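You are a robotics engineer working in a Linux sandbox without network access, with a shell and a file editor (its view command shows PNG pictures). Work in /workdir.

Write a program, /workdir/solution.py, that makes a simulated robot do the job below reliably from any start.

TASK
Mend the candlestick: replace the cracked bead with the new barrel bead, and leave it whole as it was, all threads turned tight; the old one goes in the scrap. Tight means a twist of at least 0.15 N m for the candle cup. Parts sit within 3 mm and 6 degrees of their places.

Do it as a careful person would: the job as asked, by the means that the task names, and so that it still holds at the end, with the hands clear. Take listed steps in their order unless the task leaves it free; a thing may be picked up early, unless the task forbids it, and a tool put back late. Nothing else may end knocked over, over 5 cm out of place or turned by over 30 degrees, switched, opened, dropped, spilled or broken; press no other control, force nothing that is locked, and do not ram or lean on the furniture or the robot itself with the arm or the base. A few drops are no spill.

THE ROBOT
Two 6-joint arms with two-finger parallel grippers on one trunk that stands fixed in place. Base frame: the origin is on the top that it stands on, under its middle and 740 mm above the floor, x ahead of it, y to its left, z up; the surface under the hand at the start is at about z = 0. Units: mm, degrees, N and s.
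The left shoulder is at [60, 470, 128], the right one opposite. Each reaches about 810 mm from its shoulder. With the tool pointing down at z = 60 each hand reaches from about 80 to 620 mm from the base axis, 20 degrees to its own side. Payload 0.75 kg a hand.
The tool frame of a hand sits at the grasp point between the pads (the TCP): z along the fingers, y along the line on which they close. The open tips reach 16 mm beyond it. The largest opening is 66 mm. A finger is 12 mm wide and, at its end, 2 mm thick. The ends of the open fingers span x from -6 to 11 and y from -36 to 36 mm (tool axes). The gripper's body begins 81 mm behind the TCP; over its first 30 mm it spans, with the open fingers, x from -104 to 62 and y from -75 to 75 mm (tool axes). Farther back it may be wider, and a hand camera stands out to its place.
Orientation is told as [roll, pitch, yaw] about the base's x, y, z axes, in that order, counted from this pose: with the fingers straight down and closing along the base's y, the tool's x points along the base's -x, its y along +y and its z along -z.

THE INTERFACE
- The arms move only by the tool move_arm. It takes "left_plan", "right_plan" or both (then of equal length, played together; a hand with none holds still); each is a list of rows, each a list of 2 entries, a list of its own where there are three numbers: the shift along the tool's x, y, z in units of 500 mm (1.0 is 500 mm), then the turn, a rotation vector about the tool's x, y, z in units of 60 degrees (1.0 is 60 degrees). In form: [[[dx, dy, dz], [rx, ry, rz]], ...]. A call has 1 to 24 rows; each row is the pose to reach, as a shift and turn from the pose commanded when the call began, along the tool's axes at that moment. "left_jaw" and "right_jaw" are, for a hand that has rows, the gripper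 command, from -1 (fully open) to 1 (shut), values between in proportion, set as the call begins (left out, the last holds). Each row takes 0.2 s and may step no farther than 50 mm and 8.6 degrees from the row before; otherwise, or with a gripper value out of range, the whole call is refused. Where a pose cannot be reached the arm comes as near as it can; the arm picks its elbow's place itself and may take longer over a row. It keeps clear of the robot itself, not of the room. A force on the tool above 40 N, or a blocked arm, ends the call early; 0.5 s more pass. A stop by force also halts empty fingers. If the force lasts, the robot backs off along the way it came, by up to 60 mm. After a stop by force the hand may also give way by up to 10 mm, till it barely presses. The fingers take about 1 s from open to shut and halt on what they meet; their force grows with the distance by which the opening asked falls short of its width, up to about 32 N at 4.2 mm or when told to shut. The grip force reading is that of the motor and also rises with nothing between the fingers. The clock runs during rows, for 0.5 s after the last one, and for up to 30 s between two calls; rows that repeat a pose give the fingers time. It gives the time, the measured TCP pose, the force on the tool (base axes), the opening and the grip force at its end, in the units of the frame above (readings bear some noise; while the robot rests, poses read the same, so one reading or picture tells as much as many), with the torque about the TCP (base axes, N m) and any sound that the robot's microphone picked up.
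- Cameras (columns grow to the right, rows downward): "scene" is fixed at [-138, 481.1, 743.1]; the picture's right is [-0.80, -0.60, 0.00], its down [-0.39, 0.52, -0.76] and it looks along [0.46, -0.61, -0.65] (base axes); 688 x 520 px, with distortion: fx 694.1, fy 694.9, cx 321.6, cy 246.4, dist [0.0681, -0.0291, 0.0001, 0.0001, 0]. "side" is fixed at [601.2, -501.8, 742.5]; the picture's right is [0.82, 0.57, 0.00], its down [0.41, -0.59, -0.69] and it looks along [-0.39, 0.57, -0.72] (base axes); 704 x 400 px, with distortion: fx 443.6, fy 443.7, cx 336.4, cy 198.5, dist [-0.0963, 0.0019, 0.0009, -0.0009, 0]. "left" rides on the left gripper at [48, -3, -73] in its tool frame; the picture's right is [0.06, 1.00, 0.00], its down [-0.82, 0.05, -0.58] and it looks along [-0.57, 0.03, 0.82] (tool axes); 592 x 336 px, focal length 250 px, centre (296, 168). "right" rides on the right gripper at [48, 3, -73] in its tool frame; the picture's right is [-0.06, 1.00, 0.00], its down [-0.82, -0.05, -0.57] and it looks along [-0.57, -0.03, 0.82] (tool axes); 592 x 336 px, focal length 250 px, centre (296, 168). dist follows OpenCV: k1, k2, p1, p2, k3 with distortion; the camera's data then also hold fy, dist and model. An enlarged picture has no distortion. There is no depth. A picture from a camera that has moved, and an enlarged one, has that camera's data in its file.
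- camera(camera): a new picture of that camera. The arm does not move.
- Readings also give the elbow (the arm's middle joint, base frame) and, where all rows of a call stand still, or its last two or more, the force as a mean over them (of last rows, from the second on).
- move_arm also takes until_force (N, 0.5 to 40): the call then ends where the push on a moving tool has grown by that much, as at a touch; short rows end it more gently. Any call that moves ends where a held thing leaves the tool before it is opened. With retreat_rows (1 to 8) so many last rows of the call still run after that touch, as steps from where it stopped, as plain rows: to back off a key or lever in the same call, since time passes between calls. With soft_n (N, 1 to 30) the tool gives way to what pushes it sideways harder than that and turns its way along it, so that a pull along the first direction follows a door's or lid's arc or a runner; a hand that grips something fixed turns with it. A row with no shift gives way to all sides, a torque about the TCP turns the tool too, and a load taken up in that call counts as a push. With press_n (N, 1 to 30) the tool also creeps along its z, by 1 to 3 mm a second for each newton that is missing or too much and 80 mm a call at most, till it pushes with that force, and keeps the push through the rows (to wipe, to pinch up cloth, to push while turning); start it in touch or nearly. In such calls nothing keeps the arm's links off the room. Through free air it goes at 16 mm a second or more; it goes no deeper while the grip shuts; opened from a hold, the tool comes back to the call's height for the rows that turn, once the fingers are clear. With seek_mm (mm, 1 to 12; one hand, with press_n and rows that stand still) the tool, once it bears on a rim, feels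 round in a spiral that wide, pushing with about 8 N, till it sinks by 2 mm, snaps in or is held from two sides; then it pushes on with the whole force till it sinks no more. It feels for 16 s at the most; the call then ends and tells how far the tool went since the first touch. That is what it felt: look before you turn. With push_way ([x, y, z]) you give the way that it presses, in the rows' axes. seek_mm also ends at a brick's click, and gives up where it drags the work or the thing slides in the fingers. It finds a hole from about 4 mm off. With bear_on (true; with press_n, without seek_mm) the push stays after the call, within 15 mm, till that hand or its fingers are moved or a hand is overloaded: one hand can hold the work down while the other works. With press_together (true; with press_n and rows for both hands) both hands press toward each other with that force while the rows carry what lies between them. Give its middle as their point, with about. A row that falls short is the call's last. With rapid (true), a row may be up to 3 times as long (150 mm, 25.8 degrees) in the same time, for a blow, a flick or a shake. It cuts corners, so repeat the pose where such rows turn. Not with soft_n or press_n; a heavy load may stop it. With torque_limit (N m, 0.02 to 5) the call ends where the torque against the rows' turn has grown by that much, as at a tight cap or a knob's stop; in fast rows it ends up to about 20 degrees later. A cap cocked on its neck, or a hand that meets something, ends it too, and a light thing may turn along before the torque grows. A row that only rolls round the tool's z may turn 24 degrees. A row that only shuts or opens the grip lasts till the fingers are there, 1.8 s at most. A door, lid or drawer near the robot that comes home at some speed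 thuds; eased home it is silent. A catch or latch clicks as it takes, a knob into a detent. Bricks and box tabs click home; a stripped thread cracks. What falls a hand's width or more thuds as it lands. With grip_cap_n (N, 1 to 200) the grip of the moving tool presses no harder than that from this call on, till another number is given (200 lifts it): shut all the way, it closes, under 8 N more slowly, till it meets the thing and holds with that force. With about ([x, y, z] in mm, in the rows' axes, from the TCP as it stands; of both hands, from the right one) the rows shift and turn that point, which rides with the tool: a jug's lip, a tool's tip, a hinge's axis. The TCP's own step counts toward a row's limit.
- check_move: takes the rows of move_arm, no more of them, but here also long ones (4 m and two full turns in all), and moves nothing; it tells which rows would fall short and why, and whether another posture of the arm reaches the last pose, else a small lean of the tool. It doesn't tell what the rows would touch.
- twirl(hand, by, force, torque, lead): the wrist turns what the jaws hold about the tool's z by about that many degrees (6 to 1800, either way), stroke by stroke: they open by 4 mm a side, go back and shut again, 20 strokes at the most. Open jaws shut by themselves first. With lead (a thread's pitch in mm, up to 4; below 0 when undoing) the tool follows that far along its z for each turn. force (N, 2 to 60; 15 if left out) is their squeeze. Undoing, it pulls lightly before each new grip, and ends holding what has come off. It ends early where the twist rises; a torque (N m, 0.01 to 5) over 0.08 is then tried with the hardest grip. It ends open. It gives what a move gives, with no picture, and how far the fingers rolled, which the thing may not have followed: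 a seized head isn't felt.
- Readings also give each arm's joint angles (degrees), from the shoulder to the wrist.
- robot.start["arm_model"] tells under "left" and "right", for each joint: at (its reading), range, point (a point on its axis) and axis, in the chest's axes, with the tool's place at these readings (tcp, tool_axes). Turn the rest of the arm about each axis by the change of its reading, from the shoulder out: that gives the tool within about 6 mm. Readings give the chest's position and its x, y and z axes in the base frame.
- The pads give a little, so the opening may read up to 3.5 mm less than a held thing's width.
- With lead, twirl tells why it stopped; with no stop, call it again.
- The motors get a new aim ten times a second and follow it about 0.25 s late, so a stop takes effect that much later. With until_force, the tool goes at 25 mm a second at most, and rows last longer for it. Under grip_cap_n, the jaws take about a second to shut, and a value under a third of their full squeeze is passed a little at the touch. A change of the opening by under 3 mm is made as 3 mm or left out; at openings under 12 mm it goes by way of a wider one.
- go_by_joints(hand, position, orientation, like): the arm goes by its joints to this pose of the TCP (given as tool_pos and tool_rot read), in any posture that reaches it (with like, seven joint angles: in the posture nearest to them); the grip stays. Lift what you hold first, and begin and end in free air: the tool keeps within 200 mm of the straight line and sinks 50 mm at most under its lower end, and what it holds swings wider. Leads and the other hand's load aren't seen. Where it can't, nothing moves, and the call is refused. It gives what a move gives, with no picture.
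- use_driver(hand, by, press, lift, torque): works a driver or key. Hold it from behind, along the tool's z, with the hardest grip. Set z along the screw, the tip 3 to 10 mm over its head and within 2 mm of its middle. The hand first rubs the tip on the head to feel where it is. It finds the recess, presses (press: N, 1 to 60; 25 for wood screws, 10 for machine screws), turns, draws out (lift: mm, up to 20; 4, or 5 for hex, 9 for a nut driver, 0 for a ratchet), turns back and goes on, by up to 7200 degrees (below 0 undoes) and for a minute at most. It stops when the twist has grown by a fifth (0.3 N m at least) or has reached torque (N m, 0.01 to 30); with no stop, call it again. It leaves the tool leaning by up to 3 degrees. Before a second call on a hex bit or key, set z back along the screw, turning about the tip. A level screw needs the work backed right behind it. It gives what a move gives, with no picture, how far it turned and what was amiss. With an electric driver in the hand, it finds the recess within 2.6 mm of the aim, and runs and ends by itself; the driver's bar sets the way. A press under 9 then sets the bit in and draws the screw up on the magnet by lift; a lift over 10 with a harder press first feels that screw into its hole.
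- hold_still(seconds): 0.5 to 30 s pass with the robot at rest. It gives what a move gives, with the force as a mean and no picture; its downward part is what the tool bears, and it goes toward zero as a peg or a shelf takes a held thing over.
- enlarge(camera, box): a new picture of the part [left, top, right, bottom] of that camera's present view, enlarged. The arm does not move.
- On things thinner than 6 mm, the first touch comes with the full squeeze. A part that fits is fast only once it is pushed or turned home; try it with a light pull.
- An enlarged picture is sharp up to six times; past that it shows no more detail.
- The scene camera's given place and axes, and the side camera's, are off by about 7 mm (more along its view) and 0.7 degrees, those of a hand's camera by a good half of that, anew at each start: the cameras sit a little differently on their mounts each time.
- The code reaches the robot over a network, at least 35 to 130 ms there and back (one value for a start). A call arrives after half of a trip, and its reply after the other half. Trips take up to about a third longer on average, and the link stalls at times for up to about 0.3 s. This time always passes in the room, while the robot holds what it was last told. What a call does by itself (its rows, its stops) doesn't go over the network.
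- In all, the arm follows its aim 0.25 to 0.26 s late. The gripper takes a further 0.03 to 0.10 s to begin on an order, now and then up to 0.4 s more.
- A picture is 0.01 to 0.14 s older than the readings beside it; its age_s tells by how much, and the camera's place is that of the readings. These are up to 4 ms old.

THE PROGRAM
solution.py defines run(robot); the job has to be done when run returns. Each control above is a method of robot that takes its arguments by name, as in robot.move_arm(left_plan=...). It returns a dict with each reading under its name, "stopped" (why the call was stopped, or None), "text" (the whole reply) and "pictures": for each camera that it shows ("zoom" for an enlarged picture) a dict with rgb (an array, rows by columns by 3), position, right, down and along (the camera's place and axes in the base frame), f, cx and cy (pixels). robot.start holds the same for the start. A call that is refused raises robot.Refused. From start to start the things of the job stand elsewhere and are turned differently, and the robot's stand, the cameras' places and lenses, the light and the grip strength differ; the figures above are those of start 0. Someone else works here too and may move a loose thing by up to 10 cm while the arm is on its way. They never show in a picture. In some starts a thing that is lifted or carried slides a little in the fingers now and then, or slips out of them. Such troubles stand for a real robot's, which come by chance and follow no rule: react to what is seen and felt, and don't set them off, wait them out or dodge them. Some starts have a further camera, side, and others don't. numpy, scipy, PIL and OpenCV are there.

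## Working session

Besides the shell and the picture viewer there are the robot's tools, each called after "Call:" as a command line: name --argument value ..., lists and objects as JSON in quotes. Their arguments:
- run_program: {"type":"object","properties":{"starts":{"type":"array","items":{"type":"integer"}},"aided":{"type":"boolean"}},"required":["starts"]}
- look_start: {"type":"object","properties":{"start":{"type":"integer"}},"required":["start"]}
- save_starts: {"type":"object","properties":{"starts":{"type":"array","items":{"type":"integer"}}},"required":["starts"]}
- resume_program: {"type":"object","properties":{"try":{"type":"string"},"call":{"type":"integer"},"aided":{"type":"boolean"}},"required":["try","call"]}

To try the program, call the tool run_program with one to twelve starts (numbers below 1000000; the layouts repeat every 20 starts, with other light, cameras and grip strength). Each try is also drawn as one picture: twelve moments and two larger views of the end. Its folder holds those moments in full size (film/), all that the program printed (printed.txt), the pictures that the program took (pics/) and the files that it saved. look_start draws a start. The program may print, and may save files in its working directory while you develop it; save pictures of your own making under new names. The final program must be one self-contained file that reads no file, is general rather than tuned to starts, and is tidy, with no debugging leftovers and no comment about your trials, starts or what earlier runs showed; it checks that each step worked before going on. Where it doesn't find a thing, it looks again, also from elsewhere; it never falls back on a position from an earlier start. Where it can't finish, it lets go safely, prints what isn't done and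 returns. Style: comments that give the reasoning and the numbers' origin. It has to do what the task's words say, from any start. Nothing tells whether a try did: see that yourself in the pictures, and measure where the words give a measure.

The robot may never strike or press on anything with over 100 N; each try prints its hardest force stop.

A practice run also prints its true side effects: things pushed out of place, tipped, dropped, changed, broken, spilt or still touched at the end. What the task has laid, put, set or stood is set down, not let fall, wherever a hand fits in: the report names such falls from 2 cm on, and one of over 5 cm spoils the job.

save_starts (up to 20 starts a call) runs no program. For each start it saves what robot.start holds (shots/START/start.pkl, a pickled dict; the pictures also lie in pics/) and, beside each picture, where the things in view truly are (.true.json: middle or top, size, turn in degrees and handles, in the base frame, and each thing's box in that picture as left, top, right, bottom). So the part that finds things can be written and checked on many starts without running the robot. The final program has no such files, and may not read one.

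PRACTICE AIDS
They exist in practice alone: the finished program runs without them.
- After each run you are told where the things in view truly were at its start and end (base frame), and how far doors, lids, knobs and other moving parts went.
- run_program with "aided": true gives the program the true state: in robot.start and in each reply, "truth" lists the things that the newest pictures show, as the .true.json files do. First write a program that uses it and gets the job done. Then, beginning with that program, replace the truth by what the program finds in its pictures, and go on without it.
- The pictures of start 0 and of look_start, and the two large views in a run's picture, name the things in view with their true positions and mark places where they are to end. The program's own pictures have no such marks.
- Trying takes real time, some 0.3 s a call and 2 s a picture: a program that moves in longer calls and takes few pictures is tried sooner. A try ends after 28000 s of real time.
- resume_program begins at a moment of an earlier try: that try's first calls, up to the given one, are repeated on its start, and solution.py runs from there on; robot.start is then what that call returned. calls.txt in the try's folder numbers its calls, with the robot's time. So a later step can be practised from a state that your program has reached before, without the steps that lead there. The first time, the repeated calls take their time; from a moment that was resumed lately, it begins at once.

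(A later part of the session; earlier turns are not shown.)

```bash
cd /workdir && cat src/b_vision.py src/b_wplan.py
```

```text
# ---------------------------------------------------------------- seeing

# Hue, its half width (degrees) and the least saturation of each glaze and of brass.
COLOURS = {'blue': (226, 18, 0.42), 'green': (148, 28, 0.35), 'orange': (29, 14, 0.5),
           'purple': (272, 24, 0.35), 'brass': (42, 18, 0.38), 'red': (358, 14, 0.42)}


def likeness(rgb, colour):
    """From 0 to 1: how well each pixel matches a colour."""
    hue, sat, val = cv2.split(cv2.cvtColor(np.ascontiguousarray(rgb, np.float32) / 255, cv2.COLOR_RGB2HSV))
    middle, width, least = COLOURS[colour]
    return (ramp(np.abs((hue - middle + 180) % 360 - 180), width + 6, width - 2)
            * ramp(sat, least - 0.08, least + 0.08) * ramp(val * sat, 0.04, 0.09))


class FixedCamera:
    """A camera in the room; its given pose is off by about 7 mm and 0.7 degrees."""

    def __init__(self, belief, name):
        self.belief, self.name = belief, name
        self.slots = belief.add([0.7 * DEG] * 3 + [9] * 3)

    def camera_pose(self, view):
        x = self.belief.x[self.slots]
        return view.given_place + x[3:], rotation(x[:3]) @ view.given_axes

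    def camera_twists(self, view):
        return self.belief.spread(self.slots, np.hstack([turns_about(view.place), shifts_along()]))


class View:
    """A picture without distortion, seen from where its camera is believed to be."""

    def __init__(self, picture, camera):
        self.camera, self.rgb = camera, np.asarray(picture['rgb'], np.float32)
        self.given_place = np.array(picture['position'], float)
        self.given_axes = squared_up([picture['right'], picture['down'], picture['along']])
        self.f, self.centre = picture['f'], np.array([picture['cx'], picture['cy']], float)
        self.size = np.array(self.rgb.shape[1::-1])
        if picture.get('dist') is not None:
            ideal = np.array([[self.f, 0, self.centre[0]], [0, self.f, self.centre[1]], [0, 0, 1]])
            lens = ideal.copy()
            lens[1, 1] = picture.get('fy', self.f)
            self.rgb = cv2.undistort(self.rgb, lens, np.array(picture['dist'], float), None, ideal)

    def refresh(self):
        self.place, self.axes = self.camera.camera_pose(self)
        return self

    def depth(self, points):
        return (points - self.place) @ self.axes[:, 2]

    def pixel(self, points):
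        d = (points - self.place) @ self.axes
        return self.centre + self.f * d[..., :2] / np.maximum(d[..., 2:], 1.0)

    def ray(self, pixels):
        uv = (np.asarray(pixels, float) - self.centre) / self.f
        return unit(np.concatenate([uv, np.ones_like(uv[..., :1])], -1) @ self.axes.T)

    def on_level(self, pixels, z):
        ray = self.ray(pixels)
        return self.place + ray * (z - self.place[2]) / np.minimum(ray[..., 2:], -1e-3)

    def shows(self, points, margin=3):
        uv = self.pixel(points)
        return ((uv > margin) & (uv < self.size - margin)).all(-1) & (self.depth(points) > 10)

    def sample(self, pixels, image=None):
        uv = (pixels - 0.5).astype(np.float32)
        return cv2.remap(self.rgb if image is None else image, uv[..., 0], uv[..., 1],
                         cv2.INTER_LINEAR, borderMode=cv2.BORDER_REPLICATE)

    def across(self, points, normals, steps):
        """Colours along each point's normal, smoothed along the outline."""
        line = self.pixel(points)[:, None] + normals[:, None] * steps[:, None]
        tangent = (normals[:, ::-1] * [-1, 1])[:, None]
        return sum(self.sample(line + k * tangent) for k in (-1.5, 0, 1.5)) / 3

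    def pull(self, points, normals):
        """Rows that tell how far (mm) a twist of these points moves them along their normals."""
        lean = -((self.pixel(points) - self.centre) * normals).sum(1) / self.f
        direction = np.c_[normals, lean] @ self.axes.T
        return np.c_[np.cross(points, direction), direction]


SIGHT_LINE = np.r_[np.arange(-20, 30, 2.0), np.arange(30, 220, 5.0)]


def outlines(view, bodies, arms, spacing=5):
    """Yields (body, piece, points, outward normals in the picture) of the outlines in sight."""
    poses = [body.pose() for body in bodies]
    for body, (base, axes) in zip(bodies, poses):
        for piece in body.pieces:
            cloud = base + piece.points @ axes.T
            if view.depth(cloud).min() < 10 or not view.shows(cloud[::7]).any():
                continue
            uv = view.pixel(cloud)
            hull = cv2.convexHull(uv.astype(np.float32), returnPoints=False)[:, 0]
            hull = np.r_[hull, hull[0]]
            sides = np.diff(uv[hull], axis=0)
            run = np.r_[0, np.cumsum(norm(sides) + 1e-9)]
            along = np.arange(0, run[-1], spacing)
            points = np.stack([np.interp(along, run, cloud[hull, k]) for k in range(3)], 1)
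            normals = unit(sides)[np.searchsorted(run, along, 'right') - 1][:, ::-1] * [1, -1]
            normals *= np.sign(((view.pixel(points) - uv.mean(0)) * normals).sum(1))[:, None]
            seen = view.shows(points)
            points, normals = points[seen], normals[seen]
            # A line of sight just outside the outline must not meet a piece in
            # front of it, nor one of the same colour behind it.
            line = ((points + 0.4 * normals @ view.axes[:, :2].T)[:, None]
                    + unit(view.place - points)[:, None] * SIGHT_LINE[:, None])
            seen = np.ones(len(points), bool)
            for other, (other_base, other_axes) in zip(bodies, poses):
                if norm(other_base - base) > 330:
                    continue
                local = (line - other_base) @ other_axes
                for cover in other.pieces:
                    if cover is not piece:
                        hit = cover.contains(local)
                        seen &= ~(hit if cover.colour == piece.colour else hit[:, SIGHT_LINE > -2]).any(1)
            for arm in arms:
                tcp, tool = arm.pose()
                if norm(tcp - base) < 330:
                    solid = hand_distance((line[:, SIGHT_LINE > 0] - tcp) @ tool, arm.opening + 1,
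                                          HAND_BOXES[:0 if arm is view.camera else 3])
                    seen &= solid.min(1) > 0
            if seen.sum() > 2:
                yield body, piece, points[seen], normals[seen]


def find_edges(view, points, normals, colour, reach):
    """Distance (px) along each normal to where a colour ends, and whether it was found."""
    side = 4
    steps = np.arange(-reach - side, reach + side + 1.0)
    rgb = view.across(points, normals, steps)
    contrast = np.pad(norm(rgb[:, 2:] - rgb[:, :-2]), ((0, 0), (1, 1)))
    inside = likeness(rgb, colour) if colour in COLOURS else -np.log(rgb.mean(2) + 8) * 1.5
    total = np.pad(np.cumsum(inside, 1), ((0, 0), (1, 0)))
    i = np.arange(side, len(steps) - side)
    drop = (total[:, i] - total[:, i - side] - total[:, i + side + 1] + total[:, i + 1]) / side
    if colour == 'steel':
        drop = np.ones_like(drop)
    best = (np.clip(drop, 0, 1) * np.sqrt(contrast[:, i]) * (1 - 0.4 * (steps[i] / reach) ** 2)).argmax(1)
    rows, near = np.arange(len(best)), np.arange(-2, 3)
    weight = contrast[rows[:, None], i[best][:, None] + near] ** 2
    offset = steps[i[best]] + weight @ near / (weight.sum(1) + 1e-6)
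    return offset, (drop[rows, best] > 0.4) & (contrast[rows, i[best]] > 8)


def adjust(belief, measure, reaches):
    """Fits the belief to edges, searched over ever shorter reaches (mm).

    measure(reach) gives, for each edge, how it depends on the state, its
    offset and its noise. The covariance after the fit and the surprise (the
    squared step in sigmas) are returned; the caller takes the fit or drops it.
    """
    for reach in reaches:
        rows, offsets, noise = measure(reach)
        moved = belief.x - belief.before
        step = np.zeros(len(belief.x))
        for scale in np.geomspace(reach, reach / 4, 5):
            weight = (1 + ((offsets - rows @ step) / np.maximum(scale, noise)) ** 2) ** -2 / noise ** 2
            information = belief.information + rows.T @ (rows * weight[:, None])
            step = np.linalg.solve(information, rows.T @ (weight * offsets) - belief.information @ moved)
        belief.x = belief.x + step
    moved = belief.x - belief.before
    return np.linalg.inv(information), moved @ belief.information @ moved


def best_shift(view, body, bodies, reach):
    """The shift in the picture (px) at which a body's colours match best."""
    scale = min(1.0, view.depth(body.at(body.height / 2)) / view.f * 1.2)
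    small = cv2.resize(view.rgb, None, fx=scale, fy=scale, interpolation=cv2.INTER_AREA)
    owner = np.zeros(small.shape[:2], np.int32)
    layers = []
    for other in bodies:
        base, axes = other.pose()
        for piece in other.pieces:
            if piece.colour != 'steel':
                far = abs((view.place - base) @ axes[:, 2] - piece.z.mean()) + norm(view.place - base)
                code = list(COLOURS).index(piece.colour) + 1 if body in (other, other.holder) else -1
                layers.append((far, code, view.pixel(base + piece.points @ axes.T)))
    for _, code, uv in sorted(layers, key=lambda layer: -layer[0]):
        cv2.fillConvexPoly(owner, cv2.convexHull(np.round(uv * scale - 0.5).astype(np.int32)), code)
    pad = int(reach * scale) + 1
    score = np.zeros((2 * pad + 1, 2 * pad + 1), np.float32)
    for code, colour in enumerate(COLOURS, 1):
        mask = (owner == code).astype(np.float32)
        if mask.sum() > 4:
            around = cv2.dilate(mask, np.ones((7, 7))) * (owner == 0)
            image = cv2.copyMakeBorder(likeness(small, colour), pad, pad, pad, pad, cv2.BORDER_CONSTANT)
            score += cv2.matchTemplate(image, (mask - 0.7 * around).astype(np.float32), cv2.TM_CCORR) / np.sqrt(mask.sum())
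    steps = np.arange(-pad, pad + 1) / pad
    score *= 1 - 0.08 * np.add.outer(steps ** 2, steps ** 2)
    if score.max() <= 0:
        return np.zeros(2)
    return (np.array(np.unravel_index(score.argmax(), score.shape))[::-1] - pad) / scale


def fit(belief, views, wanted, bodies, arms, least=0.35, surprise_limit=60):
    """Fits the belief to pictures, and keeps the result only if the wanted bodies' outlines were truly met.

    Returns the least share of an outline that was met, or 0.
    """
    belief.before, belief.information = belief.x.copy(), np.linalg.inv(belief.cov)
    cov, doubt = belief.cov, 1.5
    for view in views:
        for body in wanted:
            middle = body.at(body.height / 2)[None].repeat(2, 0)
            if not view.refresh().shows(middle, -60).all():
                continue
            rows = view.pull(middle, np.eye(2)) @ (body.twists() - view.camera.camera_twists(view))
            spread = rows @ cov @ rows.T
            sigma, px = np.sqrt(np.linalg.eigvalsh(spread)[1]), view.f / max(view.depth(middle[0]), 30)
            doubt = max(doubt, min(2 * sigma, 8))
            if sigma > 2:
                shift = best_shift(view, body, bodies, min(3.5 * sigma + 2, 60) * px) / px
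                gain = cov @ rows.T @ np.linalg.inv(spread + np.eye(2))
                belief.x, cov = belief.x + gain @ shift, cov - gain @ rows @ cov
    met = {}

    def measure(reach):
        found = [(np.zeros((0, len(belief.x))), np.zeros(0), np.zeros(0))]
        met.update({body: np.zeros(2) for body in wanted})
        twists = {body: body.twists() for body in bodies}
        for view in views:
            camera = view.refresh().camera.camera_twists(view)
            for body, piece, points, normals in outlines(view, bodies, arms):
                owners = [owner for owner in (body, body.holder) if owner in met]
                # The rod's edge is any edge, so it counts only once the fit is close.
                if not owners or (piece.colour == 'steel' and reach > 1.6):
                    continue
                px = view.f / view.depth(points)
                offset, good = find_edges(view, points, normals, piece.colour, int(max(3, reach * px.mean())))
                # Edges of one piece err together, so a long outline counts as about ten.
                noise = np.maximum(0.15, 0.4 / px) * np.sqrt(max(1, good.sum() / 10))
                rows = view.pull(points, normals) @ (twists[body] - camera)
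                found.append((rows[good], (offset / px)[good], noise[good]))
                for owner in owners * (piece.colour != 'steel'):
                    met[owner] += (good & (abs(offset) < np.maximum(0.6 * px, 1.0))).sum(), len(points)
        return [np.concatenate(column) for column in zip(*found)]

    cov, surprise = adjust(belief, measure, np.r_[np.geomspace(doubt + 1.5, 1.5, 3 + int(doubt / 2)), 1.2, 1.2])
    share = min(hits / max(count, 20) for hits, count in met.values())
    good = share > least and surprise < surprise_limit
    note('fit', views, wanted, bodies, arms, good, met, surprise)
    if good:
        belief.cov = (cov + cov.T) / 2
    else:
        belief.x = belief.before
    return share if good else 0


# The outline of a fingertip as the hand's camera sees it, in tool axes with y
# counted from the pad's face: outer edge, tip and far edge.
FINGER = np.array([(12.6, 7.4, 3), (10, 1.6, 16), (10, 0.25, 16), (0.2, 0.15, 16), (-1.4, 0.75, -1)])


def finger_outline(view, opening):
    """Points (tool axes) on both fingertips' outlines and their outward normals in the picture."""
    tcp, tool = view.camera.pose()
    points, normals = [], []
    for side in (-1, 1):
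        corners = (FINGER + [0, opening / 2, 0]) * [1, side, 1]
        uv = view.pixel(tcp + corners @ tool.T)
        for k, count in ((0, 12), (2, 12), (3, 12)):
            t = np.linspace(0.12, 0.88, count)[:, None]
            normal = unit(uv[k + 1] - uv[k])[::-1] * [1, -1]
            points.append(corners[k] * (1 - t) + corners[k + 1] * t)
            normals.append(np.tile(normal * np.sign((uv[k] + uv[k + 1] - uv[0] - uv[-1]) @ normal), (count, 1)))
    return np.vstack(points), np.vstack(normals)


def fit_fingers(belief, view):
    """Finds how a hand's camera sits on its mount from where it sees the open fingertips."""
    arm = view.camera
    belief.before, belief.information = belief.x.copy(), np.linalg.inv(belief.cov)
    tcp, tool = arm.pose()
    local, normals = finger_outline(view.refresh(), arm.opening)
    steps = np.arange(-16, 16.1, 1.0)
    tries = np.stack(np.meshgrid(steps, steps, steps), -1).reshape(-1, 3)[::2]
    uv = view.pixel(tcp + (local[::2] - tries[:, None]) @ tool.T)
    light = np.log(cv2.GaussianBlur(view.rgb.mean(2), (0, 0), 2) + 8)
    rise = view.sample(uv + 4 * normals[::2], light) - view.sample(uv - 4 * normals[::2], light)
    belief.x[arm.mount[3:]] += tries[np.sqrt(np.clip(rise, 0, 1.5)).sum(1).argmax()]
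    met = []

    def measure(reach):
        local, normals = finger_outline(view.refresh(), arm.opening)
        tcp, tool = arm.pose()
        points = tcp + local @ tool.T
        px = view.f / view.depth(points)
        offset, good = find_edges(view, points, normals, 'dark', int(max(3, reach * px.mean())))
        met.append((good & (abs(offset) < 0.3 * px)).mean())
        rows = view.pull(points, normals) @ (arm.twists() - arm.camera_twists(view))
        return rows[good], (offset / px)[good], np.full(good.sum(), 0.5)

    cov, surprise = adjust(belief, measure, (2, 1.5, 1, 1))
    good = met[-1] > 0.55
    note('fingers', view, good, met[-1], surprise)
    if good:
        belief.cov = (cov + cov.T) / 2
    else:
        belief.x = belief.before
    return good


def blobs(view, colour, z, radius):
    """Places on a level where a patch of a colour, of about this radius, would lie; likeliest first."""
    mask = (likeness(view.rgb, colour) > 0.4).astype(np.uint8)
    mask = cv2.morphologyEx(mask, cv2.MORPH_CLOSE, np.ones((3, 3)))
    found = []
    for contour in cv2.findContours(mask, cv2.RETR_EXTERNAL, cv2.CHAIN_APPROX_SIMPLE)[0]:
        moments = cv2.moments(cv2.convexHull(contour))
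        if moments['m00'] > 12:
            place = view.refresh().on_level(np.array([moments['m10'], moments['m01']]) / moments['m00'] + 0.5, z)
            size = moments['m00'] / (np.pi * (radius * view.f / max(view.depth(place), 1)) ** 2)
            if 0.2 < size < 2.5:
                found.append((abs(np.log(size)), place))
    return [place for _, place in sorted(found, key=lambda item: item[0])]


# A plan of the table top in front of the robot, in cells of 4 mm.
CELL = 4.0
PLAN = np.stack(np.meshgrid(np.arange(0, 640, CELL), np.arange(-600, 600, CELL), [0.0], indexing='ij'), -1)[:, :, 0]


def plan_view(view, z):
    """A picture laid out on the plan, as three maps from 0 to 1: bare table, dark board and red."""
    points = PLAN + z * UP
    seen = view.refresh().shows(points)
    rgb = view.sample(view.pixel(points)) + 4
    # Light and colour cast vary, so all is told against the table, which is pale and fills most of the plan.
    light = rgb.mean(2)
    middle = seen & (abs(PLAN[..., 0] - 280) < 180)
    if middle.sum() < 400:
        return np.zeros((3,) + seen.shape)
    ratio = rgb / np.median(rgb[middle & (light >= np.median(light[middle]))], 0)
    shade = ratio.mean(2)
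    tint = (ratio - shade[..., None]) / shade[..., None]
    bare = ramp(shade, 0.62, 0.72) * ramp(norm(tint), 0.14, 0.08)
    dark = ramp(shade, 0.85, 0.75) * ramp(shade, 0.22, 0.3) * ramp(norm(tint), 0.45, 0.35)
    return np.array([bare, dark, likeness(rgb, 'red')]) * seen


class Rectangle:
    """A flat thing on the table: the board or the tray."""

    def __init__(self, name, size, top, shade):
        self.name, self.size, self.top, self.shade = name, np.array(size, float), top, shade
        self.middle = self.axes = None

    def find(self, views):
        """Matches its shape, with bare table around it, to some pictures. Tells whether it was found."""
        maps = np.max([plan_view(view, self.top * 0.6) for view in views], 0)
        inside, bare = maps[self.shade] * (1 - maps[0]), maps[0]
        reach = int(norm(self.size) / 2 / CELL) + 7
        grid = np.moveaxis(np.mgrid[-reach:reach + 1, -reach:reach + 1], 0, -1) * CELL
        best = 0.62
        for yaw in np.arange(0, 180, 5.0):
            axes = rotation([0, 0, yaw * DEG])
            beyond = (abs(grid @ axes[:2, :2]) - self.size / 2).max(-1)
            body, around = beyond < 0, (beyond > 0) & (beyond < 20)
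            score = (cv2.filter2D(inside, -1, body / body.sum() - around / around.sum(), borderType=cv2.BORDER_CONSTANT)
                     + cv2.filter2D(bare, -1, around / around.sum(), borderType=cv2.BORDER_CONSTANT) / 4) / 1.25
            if score.max() > best:
                best, self.middle, self.axes = score.max(), PLAN.reshape(-1, 3)[score.argmax()], axes
        note('rectangle', self.size, self.middle, best)
        return best > 0.62

    def beyond(self, points):
        """How far points lie outside it, in plan; negative inside."""
        return (abs((points - self.middle) @ self.axes[:, :2]) - self.size / 2).max(-1)

    def rim(self):
        t = np.linspace(-0.5, 0.5, 13)
        edges = [np.c_[t, np.full(13, end)][:, ::way] for end in (-0.5, 0.5) for way in (1, -1)]
        return self.middle + (np.vstack(edges) * self.size) @ self.axes[:, :2].T + self.top * UP
```

```bash
cd /workdir && cat src/c_arm.py src/dev.py
```

```text
# ---------------------------------------------------------------- the arms

JOINTS = [0, 1, 3, 4, 5, 6]        # the interface lists a seventh, which is locked
FULL_OPENING = 66.0


class Arm:
    """One arm: where it truly is, and how to make it go where it should."""

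    def __init__(self, robot, belief, name):
        self.robot, self.belief, self.name = robot, belief, name
        self.side = 1 if name == 'left' else -1
        model, start = robot.start['arm_model'][name], robot.start
        chest, chest_axes = np.array(start['chest position']), squared_up(start['chest axes'])
        self.zero = np.array(model['at'])[JOINTS] * DEG
        self.limits = np.array(model['range'])[JOINTS] * DEG
        self.pivots = chest + np.array(model['point'])[JOINTS] @ chest_axes.T
        self.hinges = unit(np.array(model['axis'])[JOINTS] @ chest_axes.T)
        self.zero_pose = chest + chest_axes @ model['tcp'], chest_axes @ squared_up(model['tool_axes'])
        self.shoulder = self.pivots[1]
        # The hand's camera in tool axes, as the interface gives it.
        self.lens = np.array([47.7, -2.85 * self.side, -73.1])
        self.lens_axes = squared_up([[0.06 * self.side, 0.9982, 0], [-0.8165, 0.049 * self.side, -0.5752],
                                     [-0.574, 0.0345 * self.side, 0.818]])
        # Why the readings are off: the joints' zeros (most at the wrist), bending
        # under weight, how the arm stands, how the camera sits, and a small
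        # remainder that is new at every pose.
        self.offsets = belief.add(np.array([1, 0.7, 0.7, 3, 2.5, 2]) * DEG)
        self.bending = belief.add(np.array([0.02, 0.25, 0.4, 1, 1, 0.02]) * DEG)
        self.stand = belief.add([0.5 * DEG] * 3 + [3] * 3)
        self.mount = belief.add([0.45 * DEG] * 3 + [6] * 3)
        self.remainder = belief.add([0.08 * DEG] * 3 + [0.3] * 3)
        # Why a joint rests off its command (degrees): sag per unit of load, half
        # the width of its friction band, that band's growth with the arm's reach,
        # and a drifting rest. These starting values are refined at every move.
        self.lag = np.array([[0, 0.28, 0, 0], [0.44, 0.02, 0.31, 0], [0.38, 0.16, 0.17, 0],
                             [1.3, 0.15, 0, 0], [0.8, 0.17, 0, 0], [0, 0.2, 0, 0]]) * DEG
        self.lag_cov = np.tile(np.diag(np.array([0.05, 0.06, 0.03, 0.3]) * DEG) ** 2, (6, 1, 1))
        self.q, self.bias, self.way = self.zero.copy(), np.zeros(6), np.zeros(6)
        self.jaw, self.other, self.pose_key = -1.0, None, None
        self.read(start)
        self.command = self.command_for(self.q, self.way)

    # -- kinematics

    def chain(self, q):
        """TCP, tool axes, and each joint's point and axis, at these joint angles."""
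        turn, shift, pivots, hinges = np.eye(3), np.zeros(3), np.empty((6, 3)), np.empty((6, 3))
        for j in range(6):
            pivots[j], hinges[j] = turn @ self.pivots[j] + shift, turn @ self.hinges[j]
            turn = turn @ rotation(self.hinges[j] * (q[j] - self.zero[j]))
            shift = pivots[j] - turn @ self.pivots[j]
        return turn @ self.zero_pose[0] + shift, turn @ self.zero_pose[1], pivots, hinges

    def solve(self, tcp, tool, q):
        """Joint angles near q that give a pose, and by how many mm they miss it."""
        q = q.copy()
        for _ in range(40):
            at, axes, pivots, hinges = self.chain(q)
            miss = np.r_[tcp - at, 200 * rotvec(tool @ axes.T)]
            if norm(miss) < 0.01:
                break
            jacobian = np.vstack([np.cross(hinges, at - pivots).T, 200 * hinges.T])
            step = np.linalg.solve(jacobian.T @ jacobian + 4 * np.eye(6), jacobian.T @ miss)
            q += step * min(1, 0.3 / abs(step).max())
        return q, norm(miss)

    def weight_on(self, q):
        """The arm's own weight on each joint, in units of a 300 mm lever."""
        tcp, _, pivots, hinges = self.chain(q)
        lever = np.cross(UP, hinges)
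        return sum(share * ((point - pivots) * lever).sum(1) * (np.arange(6) <= last)
                   for point, share, last in ((pivots[2], 0.3, 1), (pivots[4], 0.7, 2), (tcp, 0.7, 4))) / -300

    def true_chain(self, q):
        x = self.belief.x
        tcp, tool, pivots, hinges = self.chain(q + x[self.offsets] + x[self.bending] * self.weight_on(q))
        turn = rotation(x[self.stand[:3]])
        shift = self.shoulder + x[self.stand[3:]] - turn @ self.shoulder
        return turn @ tcp + shift, turn @ tool, pivots @ turn.T + shift, hinges @ turn.T

    def readings_for(self, tcp, tool, near):
        """The joint readings at which the hand truly has this pose, and by how much they miss."""
        x = self.belief.x
        turn = rotation(x[self.stand[:3]])
        q, miss = self.solve(self.shoulder + turn.T @ (tcp - self.shoulder - x[self.stand[3:]]),
                             turn.T @ tool, near + x[self.offsets])
        return q - x[self.offsets] - x[self.bending] * self.weight_on(q - x[self.offsets]), miss

    def posture(self, tcp, tool):
        """Readings for a pose, elbow up and wrist bent down; None if it is out of easy reach."""
        bearing = heading(tcp - 150 * tool[:, 2] - self.shoulder)
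        roll = (heading(np.cross(tool[:, 1], UP)) - bearing + 180) % 360 - 180
        q, miss = self.readings_for(tcp, tool, np.array([-self.side * bearing, 0, 85, 0, 60, -self.side * roll]) * DEG)
        return q if miss < 0.5 and self.easy(q) else None

    def easy(self, q):
        """Off the joints' stops, and neither elbow nor wrist straight, where the arm loses a freedom."""
        return ((q > self.limits[:, 0] + 4 * DEG).all() and (q < self.limits[:, 1] - 4 * DEG).all()
                and q[2] > 22 * DEG and q[4] > 12 * DEG and abs(q[3]) < 100 * DEG)

    def pose(self):
        """The true TCP and tool axes, as far as is known."""
        key = self.q.tobytes() + self.belief.x[self.offsets[0]:self.remainder[-1] + 1].tobytes()
        if key != self.pose_key:
            tcp, tool, _, _ = self.true_chain(self.q)
            x = self.belief.x[self.remainder]
            self.pose_key, self.pose_now = key, (tcp + x[3:], rotation(x[:3]) @ tool)
        return self.pose_now

    def twists(self):
        """How the tool's pose depends on the belief."""
        tcp, _, pivots, hinges = self.true_chain(self.q)
        joints = np.vstack([hinges.T, np.cross(pivots, hinges).T])
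        return self.belief.spread(
            np.r_[self.offsets, self.bending, self.stand, self.remainder],
            np.hstack([joints, joints * self.weight_on(self.q), turns_about(self.shoulder), shifts_along(),
                       turns_about(tcp), shifts_along()]))

    def camera_pose(self, view=None):
        tcp, tool = self.pose()
        x = self.belief.x[self.mount]
        return tcp + tool @ (self.lens + x[3:]), tool @ rotation(x[:3]) @ self.lens_axes

    def camera_twists(self, view):
        tool = self.pose()[1]
        return self.twists() + self.belief.spread(self.mount, np.hstack([turns_about(view.place, tool), shifts_along(tool)]))

    # -- readings

    def read(self, reply):
        self.reply, self.opening = reply, reply[self.name + '_grip_width']
        told = self.solve(np.array(reply[self.name + '_tool_pos']), from_rpy(*reply[self.name + '_tool_rot']),
                          np.array(reply[self.name + '_joint angles'])[JOINTS] * DEG)[0]
        if abs(told + self.bias - self.q).max() > 0.5 * DEG:
            self.belief.reset(self.remainder, 0, [0.08 * DEG] * 3 + [0.3] * 3)
            self.belief.widen(self.offsets, 0.01 * DEG)
        self.q = told + self.bias

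    def read_view(self, view):
        """A picture carries the camera's place, which is a fresher reading of the arm."""
        tool = view.given_axes @ self.lens_axes.T
        q = self.solve(view.given_place - tool @ self.lens, tool, self.q)[0]
        note('reread', self, q)
        self.q, self.bias = q, self.bias + 0.25 * (q - self.q)

    def twist(self):
        """Torque (N m) about the vertical; above zero when turning clockwise is resisted."""
        return self.reply[self.name + '_ft_torque'][2]

    # -- moving

    def lag_terms(self, q, way):
        weight = self.weight_on(q)
        return np.c_[weight, -way, -way * abs(weight[1]), np.ones(6)]

    def command_for(self, q, way):
        """The command at which the joints come to rest at q, each arriving the given way (-1, 0, 1)."""
        return q - (self.lag * self.lag_terms(q, way)).sum(1)

    def learn_lag(self):
        terms = self.lag_terms(self.q, self.way)
        self.lag_cov[:, 3, 3] += (0.04 * DEG) ** 2
        for j in np.flatnonzero(self.way):
            spread = self.lag_cov[j] @ terms[j]
            gain = spread / (terms[j] @ spread + (0.1 * DEG) ** 2)
            self.lag[j] += gain * (self.q[j] - self.command[j] - self.lag[j] @ terms[j])
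            self.lag_cov[j] -= np.outer(gain, spread)

    def take_reply(self, reply):
        self.read(reply)
        self.other.read(reply)
        note('move', self, reply)

    def anchor(self):
        """Rows count from the commanded pose, which isn't told at the start or after a stop: sets it outright."""
        self.way = np.zeros(6)
        self.command = self.command_for(self.q, self.way)
        tcp, tool = self.chain(self.command)[:2]
        try:
            self.take_reply(self.robot.go_by_joints(hand=self.name, position=tcp.tolist(), orientation=to_rpy(tool),
                                                    like=np.insert(self.command / DEG, 2, 0).tolist()))
        except self.robot.Refused:
            self.lag_cov[:, 3, 3] += (0.5 * DEG) ** 2

    def send(self, commands, **options):
        """Plays commanded joint angles as rows. Tells whether all of them ran."""
        for first in range(0, len(commands), 24):
            tcp, tool = self.chain(self.command)[:2]
            rows = []
            for q in commands[first:first + 24]:
                at, axes = self.chain(q)[:2]
                rows.append([(tool.T @ (at - tcp) / 500).tolist(), (rotvec(tool.T @ axes) / (60 * DEG)).tolist()])
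            reply = self.robot.move_arm(**{self.name + '_plan': rows, self.name + '_jaw': self.jaw}, **options)
            self.command = q
            self.take_reply(reply)
            if reply['stopped'] or 'short by' in reply['text']:
                self.anchor()
                if 'torque_limit' in options and 'torque' in (reply['stopped'] or ''):
                    return False
                raise Setback('the %s arm was stopped: %s' % (self.name, reply['stopped'] or 'out of reach'))
        return True

    def follow(self, path, free=True):
        """Goes through joint readings, one a row, leading each joint by its friction band."""
        commands, last = [], self.q
        for q in path:
            moves = abs(q - last) > 0.06 * DEG
            self.way = np.where(moves, np.sign(q - last), self.way)
            last = np.where(moves, q, last)
            commands.append(self.command_for(q, self.way))
        self.send(self.paced(commands + commands[-1:]))
        if free:
            self.learn_lag()

    def paced(self, commands):
        """Splits steps that would pass a row's limits of 50 mm and 8.6 degrees."""
        out, last = [], self.command
        for q in commands:
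            (a, a_axes), (b, b_axes) = self.chain(last)[:2], self.chain(q)[:2]
            count = int(max(norm(b - a) / 44, norm(rotvec(a_axes.T @ b_axes)) / (7.5 * DEG))) + 1
            out += [last + (q - last) * k / count for k in range(1, count + 1)]
            last = q
        return out

    def swing(self, q):
        """Goes to a posture by the joints, easing in and out."""
        count = int(max(norm(self.chain(q)[0] - self.chain(self.q)[0]) / 30, abs(q - self.q).max() / (5.5 * DEG))) + 2
        t = np.arange(1, count + 1) / count
        self.follow([self.q + (q - self.q) * k for k in 0.3 * t + 0.7 * t * t * (3 - 2 * t)])

    def glide(self, tcp, tool, step=10, free=True):
        """Goes along a straight line, slowing at the end so as not to overshoot."""
        at, axes = self.pose()
        remainder = at - self.true_chain(self.q)[0]
        turn = rotvec(tool @ axes.T)
        length, left = max(norm(tcp - at), 120 * norm(turn)), [0.0, 1.0]
        while left[-1] < length:
            left.append(left[-1] + min(step, left[-1] + 1))
        path = [self.q]
        for t in 1 - np.array(left[-2::-1]) / left[-1]:
            q, miss = self.readings_for(at + t * (tcp - at) - remainder, rotation(t * turn) @ axes, path[-1])
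            if miss > 0.5:
                raise Setback('the %s arm cannot reach that far' % self.name)
            path.append(q)
        self.follow(path[1:], free)

    def shift(self, by, **options):
        tcp, tool = self.pose()
        self.glide(tcp + by, tool, **options)

    def settle(self, tcp, tool, within, tries=3):
        """Goes to a pose and corrects it until it is met within so many mm, sideways; height may be twice as far off."""
        for _ in range(tries):
            self.glide(tcp, tool)
            if norm((self.pose()[0] - tcp) * [1, 1, 0.5]) < within:
                break

    def relax(self, q=None):
        """Sets each command in the middle of its friction band, so that the arm neither creeps nor pushes."""
        self.way = np.zeros(6)
        self.send(self.paced([self.command_for(self.q if q is None else q, self.way)]))

    def roll_to(self, angle, step=23.0, **options):
        """Turns the last joint alone to an angle in degrees; such rows may step 24 degrees."""
        goal = np.r_[self.command[:5], angle * DEG]
        count = int(abs(goal[5] - self.command[5]) / (step * DEG)) + 1
        return self.send([self.command + (goal - self.command) * min(k / count, 1) for k in range(1, count + 2)], **options)

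    def open_to(self, opening):
        """Sets the opening for the next move."""
        self.jaw = float(np.clip(1 - 2 * opening / FULL_OPENING, -1, 1))

    def set_jaws(self, opening):
        """Opens or shuts the jaws where the hand stands."""
        self.open_to(opening)
        self.send([self.command])


# ======== development only
import os, time, pickle, sys, traceback
np.set_printoptions(precision=1,suppress=True,linewidth=220,floatmode='fixed')
DEV=dict(n=0,verbose=1,t=0,calls=0,truth=None)
def _save(view,tag,marks):
    im=np.clip(view.rgb[:,:,::-1],0,255).astype(np.uint8).copy()
    for uv,c in marks:
        for q in uv: cv2.circle(im,(int(q[0]),int(q[1])),0,c,-1)
    DEV['n']+=1; os.makedirs('dbg',exist_ok=True); cv2.putText(im,tag,(3,im.shape[0]-5),0,.45,(0,255,255),1)
    cv2.imwrite('dbg/%03d.jpg'%DEV['n'],im,[1,90]); return DEV['n']
def log(*a):
    with open('log.txt','a') as f: print('[%d %.0f]'%(DEV['calls'],DEV['t']),*[('%.2f'%x if isinstance(x,float) else x) for x in a],file=f)
def note(kind,*a):
    if kind=='fit':
        views,wanted,bodies,arms,good,met,sur=a; ns=[]
        sh=' '.join('%d/%d'%tuple(m) for m in met.values())
        for v in views:
            v.refresh(); ns.append(_save(v,'%s %s %s %.0f %s'%(v.camera.name,'+'.join(b.name for b in wanted),sh,sur,good),[(v.pixel(p),(255,0,255)) for _,_,p,_ in outlines(v,bodies,arms)]))
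        log('  fit',ns,''.join(v.camera.name[0] for v in views),'ok' if good else 'BAD',sh,'s%.0f'%sur,'; '.join('%s %s %.1f'%(b.name[-5:],b.at(),angle(b.axis(),UP)) for b in wanted))
    elif kind=='fingers':
        v,good,share,sur=a; tcp,tool=v.camera.pose(); v.refresh()
        n=_save(v,'fingers',[(v.pixel(tcp+finger_outline(v,v.camera.opening)[0]@tool.T),(255,0,255))])
        x=v.camera.belief.x[v.camera.mount]; log('  fingers',n,v.camera.name,good,'%.2f %.0f'%(share,sur),x[:3]/DEG,x[3:])
    elif kind=='move':
        arm,r=a; h=arm.name; DEV['t']=r['t']; p,R=arm.pose()
        log('    mv',h[0],p,'lean %.1f'%angle(R[:,2],-UP),'F',r[h+'_contact_force'],'Tz',r[h+'_ft_torque'][2],'w',r[h+'_grip_width'],'lag',(arm.q-arm.command)/DEG,extra(r) or '')
    elif kind=='reread':
        arm,q=a; d=arm.chain(q)[0]-arm.chain(arm.q)[0]; log('    rr',arm.name[0],d)
    else: log(kind,*a)
def extra(r):
    return [l for l in r['text'].split('\n') if not l.startswith(('t:','left_','right_','chest','left joints allow','right joints allow'))]
class Counted:
    def __init__(s,r): s._r=r
    def __getstate__(s): return {}
    def __getattr__(s,k):
        if k.startswith('_'): raise AttributeError(k)
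        f=getattr(s._r,k)
        if k in ('start','Refused'): return f
        def g(**o):
            DEV['calls']+=1
            try: r=f(**o)
            except s._r.Refused as e: log('REFUSED',k,e); raise
            if k=='move_arm' and DEV.get('spy'): g2=s.camera(camera=DEV['spy'])
            if r.get('truth') and k!='move_arm':
                DEV['truth']=r['truth']
                if DEV.get('show'): log('      truth',[(t['name'][-9:],*t['centre'],t['tilt']) for t in r['truth'] if 'centre' in t and any(n in t['name'] for n in DEV['show'])])
            return r
        return g
class _P(pickle.Pickler):
    def persistent_id(s,o): return o.__name__ if isinstance(o,type) and globals().get(o.__name__) is o else None
class _U(pickle.Unpickler):
    def persistent_load(s,n): return globals()[n]
def dump(job,k):
    os.makedirs('ck',exist_ok=True); _P(open('ck/%d.pkl'%DEV['calls'],'wb')).dump((job,k,dict(DEV)))
def run(robot):
    if RESUME:
        job,first,d=_U(open('/workdir/runs/%s/ck/%d.pkl'%RESUME,'rb')).load(); job.robot._r=robot; DEV.update(d); DEV['n']=0
    else: job,first=Job(Counted(robot)),0
    DEV.update(EXTRA)
    for k,(name,f,args) in enumerate(job.steps()):
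        if k<first: continue
        log('=====',name); dump(job,k)
        try: f(*args)
        except Exception as e:
            log(traceback.format_exc()); print('FAILED at',name,repr(e)); return
        if name==STOP: break
    print('done',DEV['t'],time.process_time())
```

```bash
cd /workdir && cat src/d_bench.py
```

```text
# ---------------------------------------------------------------- the bench

ROD_TOP = 176.0
PAD_MIDDLE = 2.5                   # tool x midway across the fingertips, which span -6 to 11 mm
BOARD_TOP, TRAY_FLOOR = 6.0, 4.0


class Part(Body):
    """A part that goes on the rod, and how a hand holds it."""

    def __init__(self, belief, name, shape, seat, grip_height, grip_depth, leans):
        super().__init__(belief, name, [(shape, 0)])
        self.seat, self.grip_height, self.leans, self.width = seat, grip_height, leans, 2 * self.radius
        self.grip_point = np.array([PAD_MIDDLE, 0, grip_depth])
        self.colour = self.pieces[0].colour


class Bench:
    """Both arms, the cameras and what stands on the table: looking at it and moving among it."""

    def __init__(self, robot):
        self.robot, self.belief = robot, Belief()
        self.left, self.right = self.arms = [Arm(robot, self.belief, name) for name in ('left', 'right')]
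        self.left.other, self.right.other = self.right, self.left
        self.fixed = [FixedCamera(self.belief, name) for name in ('scene', 'side') if name in robot.start['pictures']]
        self.frames = {camera: View(robot.start['pictures'][camera.name], camera) for camera in self.fixed + self.arms}
        # What lies under the cracked bead stays on the rod and counts as the stick.
        self.stick = Body(self.belief, 'candlestick', [('foot', 0), ('rod', 0), ('green', 30), ('spacer', 62)])
        # Seats are heights on the stick. Each grip keeps the fingertips a millimetre
        # or more above whatever the part rests on. The barrel sits so low that the
        # hand must lean, or the rod's tip would meet its body.
        self.cup = Part(self.belief, 'candle cup', 'cup', 168, 35, 0, [0])
        self.upper_parts = [Part(self.belief, 'drip pan', 'pan', 163, 9.5, 10.5, [15, 25, 33]),
                            Part(self.belief, 'purple bead', 'purple', 143, 10, 9, [15, 25, 33]),
                            Part(self.belief, 'orange bead', 'orange', 116, 13.5, 6, [15, 25, 33]),
                            Part(self.belief, 'spacer', 'spacer', 104, 6.5, 12, [15, 25, 33])]
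        self.old_bead, self.new_bead = (Part(self.belief, name, 'barrel', 74, 15, 7.5, [23, 30, 37])
                                        for name in ('cracked bead', 'new bead'))
        self.cup.grip_point[0] = 0     # on the wrist's axis, so that rolling turns it in place
        self.parts = [self.cup, *self.upper_parts, self.old_bead, self.new_bead]
        self.board, self.tray = Rectangle('board', (240, 200), BOARD_TOP, 1), Rectangle('scrap tray', (110, 90), 22, 2)
        self.bare = np.zeros(PLAN.shape[:2])

    def bodies(self):
        return [body for body in [self.stick] + self.parts if body.known]

    def riders(self, holder):
        return [body for body in self.bodies() if body.holder is holder]

    def ground(self, point):
        """The height of what a thing at this place rests on."""
        for rectangle, z in ((self.tray, TRAY_FLOOR), (self.board, BOARD_TOP)):
            if rectangle.middle is not None and rectangle.beyond(point) < 0:
                return z
        return 0.0

    # -- looking

    def picture(self, camera, points=None, margin=10):
        """A picture, enlarged to some points and a margin in mm if they are given."""
        if points is None:
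            picture = self.robot.camera(camera=camera.name)['pictures'][camera.name]
        else:
            frame = self.frames[camera].refresh()
            uv, pad = frame.pixel(points), 4 + margin * frame.f / max(frame.depth(points).mean(), 50)
            low = np.clip(uv.min(0) - pad, 0, frame.size - 40)
            high = np.clip(uv.max(0) + pad, low + 40, frame.size)
            picture = self.robot.enlarge(camera=camera.name, box=[int(v) for v in (*low, *high)])['pictures']['zoom']
        view = View(picture, camera)
        if camera in self.arms:
            camera.read_view(view)
        return view.refresh()

    def close_ups(self, wanted, cameras, margin=10):
        points = np.vstack([body.cloud() for owner in wanted for body in [owner] + self.riders(owner)])
        return [self.picture(camera, points, margin) for camera in cameras]

    def fit(self, views, wanted, **limits):
        return fit(self.belief, views, wanted, self.bodies(), self.arms, **limits)

    def look(self, wanted, cameras, margin=10):
        """Measures bodies where they are expected, then allowing for a shift. Tells whether they were there."""
        views = self.close_ups(wanted, cameras, margin)
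        if self.fit(views, wanted):
            return True
        for body in wanted:
            if body.holder in self.arms:
                body.unsettle([4, 0.3, 4], 6)
            elif body.holder is None:
                body.unsettle([6, 6, 0])
        return bool(self.fit(views, wanted, least=0.45))

    def viewpoint(self, arm, target, turn, lean, distance):
        """A posture from which a hand's camera sees a point, as near to the wished one as reach allows."""
        bearing = heading(target - arm.shoulder)
        for more_lean, more_distance, share in ((0, 0, 1), (10, 0, 1), (10, 30, 0.7), (20, 40, 0.6), (-10, 0, 1),
                                                (25, 80, 0.4), (10, 120, 0.3), (30, 140, 0), (-20, -40, 0.5)):
            tool = hand_axes(bearing + turn * share, min(lean + more_lean, 42))
            q = arm.posture(target - tool @ (arm.lens_axes[:, 2] * (distance + more_distance) + arm.lens), tool)
            if q is not None and self.clearance(arm, q, self.obstacles(arm), FULL_OPENING) > 25:
                return q
        return None

    # -- keeping clear

    def obstacles(self, arm, without=()):
        """Points on all that an arm must keep clear of, the other arm and the trunk's foot included."""
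        without = [arm, *self.riders(arm), *without]
        clouds = [body.cloud() for body in self.bodies() if body not in without and body.holder not in without]
        clouds += [55 * RING[::5] + z * UP for z in (30, 70)]
        if arm.other not in without:
            tcp, tool, pivots, _ = arm.other.true_chain(arm.other.q)
            clouds.append(tcp + hand_corners(FULL_OPENING) @ tool.T)
            clouds.append((np.linspace([pivots[2], pivots[4]], [pivots[4], tcp], 7)[:, :, None] + 35 * RING[::10]).reshape(-1, 3))
        if self.tray.middle is not None:
            clouds.append(self.tray.rim())
        return np.vstack(clouds)

    def front(self):
        """The x up to which the table is known to be free: just past the job's own things."""
        clouds = [rectangle.rim() for rectangle in (self.board, self.tray) if rectangle.middle is not None]
        clouds += [body.cloud() for body in self.bodies() if body.holder is None]
        return np.vstack(clouds)[:, 0].max() + 15 if self.board.middle is not None else np.inf

    def clearance(self, arm, q, obstacles, opening, at_work=False):
        """The least gap (mm) between an arm in a posture, with what it holds, and all else.

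        At work, the fingertips and what they hold are meant to be down on the table.
        """
        tcp, tool, pivots, _ = arm.true_chain(q)
        corners = tcp + hand_corners(opening) @ tool.T
        near = obstacles[norm(obstacles - tcp) < 330]
        forearm = np.linspace(pivots[2], pivots[4], 9)
        # The leaflet stands somewhere past the front, and leans away by 20 degrees or more.
        gaps = [hand_distance((near - tcp) @ tool, opening), norm(obstacles[::3, None] - forearm).ravel() - 40,
                self.free_to + 0.35 * corners[:, 2] - corners[:, 0], corners[:-4 if at_work else None, 2] - BOARD_TOP]
        at, axes = arm.pose()
        for body in [] if at_work else self.riders(arm):
            base, frame = body.pose()
            base, frame = tcp + tool @ axes.T @ (base - at), tool @ axes.T @ frame
            local = (near - base) @ frame
            gaps.append(np.max([norm(local[:, :2]) - body.radius, -local[:, 2], local[:, 2] - body.height], 0))
            gaps.append((base + body.skin @ frame.T)[:, 2] - BOARD_TOP)
        return np.concatenate(gaps).min()

    def travel(self, arm, goal):
        """Takes an arm to a posture by the simplest route that keeps 20 mm clear of things, or nearly."""
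        if abs(goal - arm.q).max() < 1.5 * DEG:
            return
        obstacles, opening = self.obstacles(arm), max(arm.opening, (1 - arm.jaw) * FULL_OPENING / 2)
        ends = [(arm.true_chain(q)[0], self.clearance(arm, q, obstacles, opening)) for q in (arm.q, goal)]

        def raised(q, rise):
            tcp, tool = arm.true_chain(q)[:2]
            q, miss = arm.readings_for(tcp + rise * unit(UP - tool[:, 2]), tool, q)
            return q if miss < 0.5 and arm.easy(q) else None

        def spare(route):
            gaps = []
            for a, b in zip([arm.q] + route, route):
                count = int(max(norm(arm.chain(a)[0] - arm.chain(b)[0]) / 15, abs(a - b).max() / (4 * DEG))) + 2
                for q in np.linspace(a, b, count)[1:]:
                    # Close to either end, the gap that the end itself has will do.
                    tcp = arm.true_chain(q)[0]
                    need = min(20, *(gap - 2 + 0.2 * norm(tcp - end) for end, gap in ends))
                    gaps.append(self.clearance(arm, q, obstacles, opening) - need)
            return min(gaps)

        def routes():
            yield []
            for rise in (40, 90, 160, 240):
                a, b = raised(arm.q, rise), raised(goal, rise)
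                yield from ([b], [a], [a, b])
            for rise in (0, 40, 90):
                yield [raised(arm.q, rise), arm.rest, raised(goal, rise)]

        best = -12, None
        for route in routes():
            if all(q is not None for q in route):
                best = max(best, (spare(route + [goal]), route), key=lambda option: option[0])
                if best[0] >= 0:
                    break
        if best[1] is None:
            raise Setback('no clear way for the %s arm' % arm.name)
        note('route', arm.name, len(best[1]), round(best[0], 1), [int(gap) for _, gap in ends])
        for q in best[1] + [goal]:
            arm.swing(q)

    def rest(self, arm):
        self.travel(arm, arm.rest)

    def make_room(self, arm, point):
        """Sends the other arm away if it is near where this one is to work."""
        if norm((arm.other.pose()[0] - point)[:2]) < 330:
            self.rest(arm.other)

    def watch_rod(self):
        """Sets the left hand where its camera sees the rod from the side."""
        q = self.viewpoint(self.left, self.stick.at(135), 0, 36, 310)
        if q is not None and abs(q - self.left.q).max() > 4 * DEG:
            self.travel(self.left, q)
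            self.left.relax()

    # -- finding things

    def overviews(self):
        """Yields pictures from all cameras; each time the hands look from somewhere else."""
        for x, y, turn in ((None,) * 3, (200, 130, 25), (150, 400, -35), (330, 250, 50)):
            for arm in self.arms:
                if not self.riders(arm):
                    q = arm.rest if x is None else arm.posture(np.array([x, y * arm.side, 300.0]), hand_axes(-turn * arm.side, 0))
                    if q is not None:
                        self.travel(arm, q)
            yield [self.picture(camera) for camera in self.fixed + self.arms]

    def find_stick(self, views):
        """Looks for the green bead, and tries whether the whole stick stands there."""
        for view in views:
            for place in blobs(view, 'green', 46, 20)[:4]:
                if 100 < place[0] < 560 and abs(place[1]) < 420:
                    self.stick.put(place * [1, 1, 0], [20, 20, 0.01], 0.02)
                    if self.fit(self.close_ups([self.stick], [view.camera], 35), [self.stick], least=0.45):
                        return True
        return False

    def find_part(self, part, views):
        """Looks for a part by its colour, and tries each place that no other thing explains."""
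        others = [body.cloud() for body in self.bodies() if body is not part]
        for view in views:
            for place in blobs(view, part.colour, part.height / 2, part.radius)[:6]:
                ray = unit(place - view.place)
                if (place[0] > self.free_to + 20 or min(norm(place - arm.shoulder) for arm in self.arms) > 700
                        or any(norm(np.cross(cloud - place, ray)).min() < 8 for cloud in others)):
                    continue
                part.put(place * [1, 1, 0] + self.ground(place) * UP, [10, 10, 0.05], 0.02)
                if self.fit(self.close_ups([part], [view.camera], 25), [part], least=0.55):
                    return True
        part.known = False
        return False

    def find(self, thing):
        for views in self.overviews():
            if thing in (self.board, self.tray):
                found = thing.find(views)
            else:
                found = self.find_stick(views) if thing is self.stick else self.find_part(thing, views[::-1])
            if found:
                return
        raise Trouble('the %s was not found' % thing.name)

    def calibrate(self, arm, viewpoints):
        """Learns an arm's errors by viewing the stick from several sides, and its camera's from the fingertips."""
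        fingers = False
        for turn, lean, distance in viewpoints:
            q = self.viewpoint(arm, self.stick.at(110), turn, lean, distance)
            if q is None:
                continue
            self.travel(arm, q)
            if not fingers:
                tcp, tool = arm.pose()
                fingers = fit_fingers(self.belief, self.picture(arm, tcp + np.array([[5, 40, 5], [5, -40, 5]]) @ tool.T, 18))
            doubt = np.sqrt(self.belief.cov[arm.offsets[4], arm.offsets[4]]) / DEG
            if not self.look([self.stick], [arm], 12 + 12 * doubt):
                self.find(self.stick)
        self.rest(arm)

    def survey(self):
        """Finds the stick, learns the arms' errors on it, and then finds the board, the tray and the new bead."""
        self.free_to = np.inf
        for arm in self.arms:
            arm.rest = arm.posture(np.array([190, 300 * arm.side, 280.0]), hand_axes(-30 * arm.side, 5))
            arm.anchor()
        self.stick.put(np.zeros(3), 1, 1)
        for part in self.parts[:-1]:
            part.put(part.seat * UP, 0.2, 0.2, holder=self.stick)
        if not self.find_stick([self.frames[camera] for camera in self.fixed]):
            self.find(self.stick)
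        self.rest(self.left)
        self.calibrate(self.right, ((0, 0, 300), (-60, 5, 270), (-30, 35, 220), (30, 35, 220), (60, 5, 270)))
        self.calibrate(self.left, ((0, 10, 320), (50, 10, 280), (-40, 30, 260)))
        views = next(self.overviews())
        self.fit([view for view in views if view.camera in self.fixed], [self.stick])
        self.bare = np.max([plan_view(view, 0)[0] for view in views], 0)
        for rectangle in (self.board, self.tray):
            if not rectangle.find(views):
                self.find(rectangle)
        self.free_to = self.front()
        if not self.find_part(self.new_bead, views[::-1]):
            self.find(self.new_bead)
        self.free_to = self.front()
```

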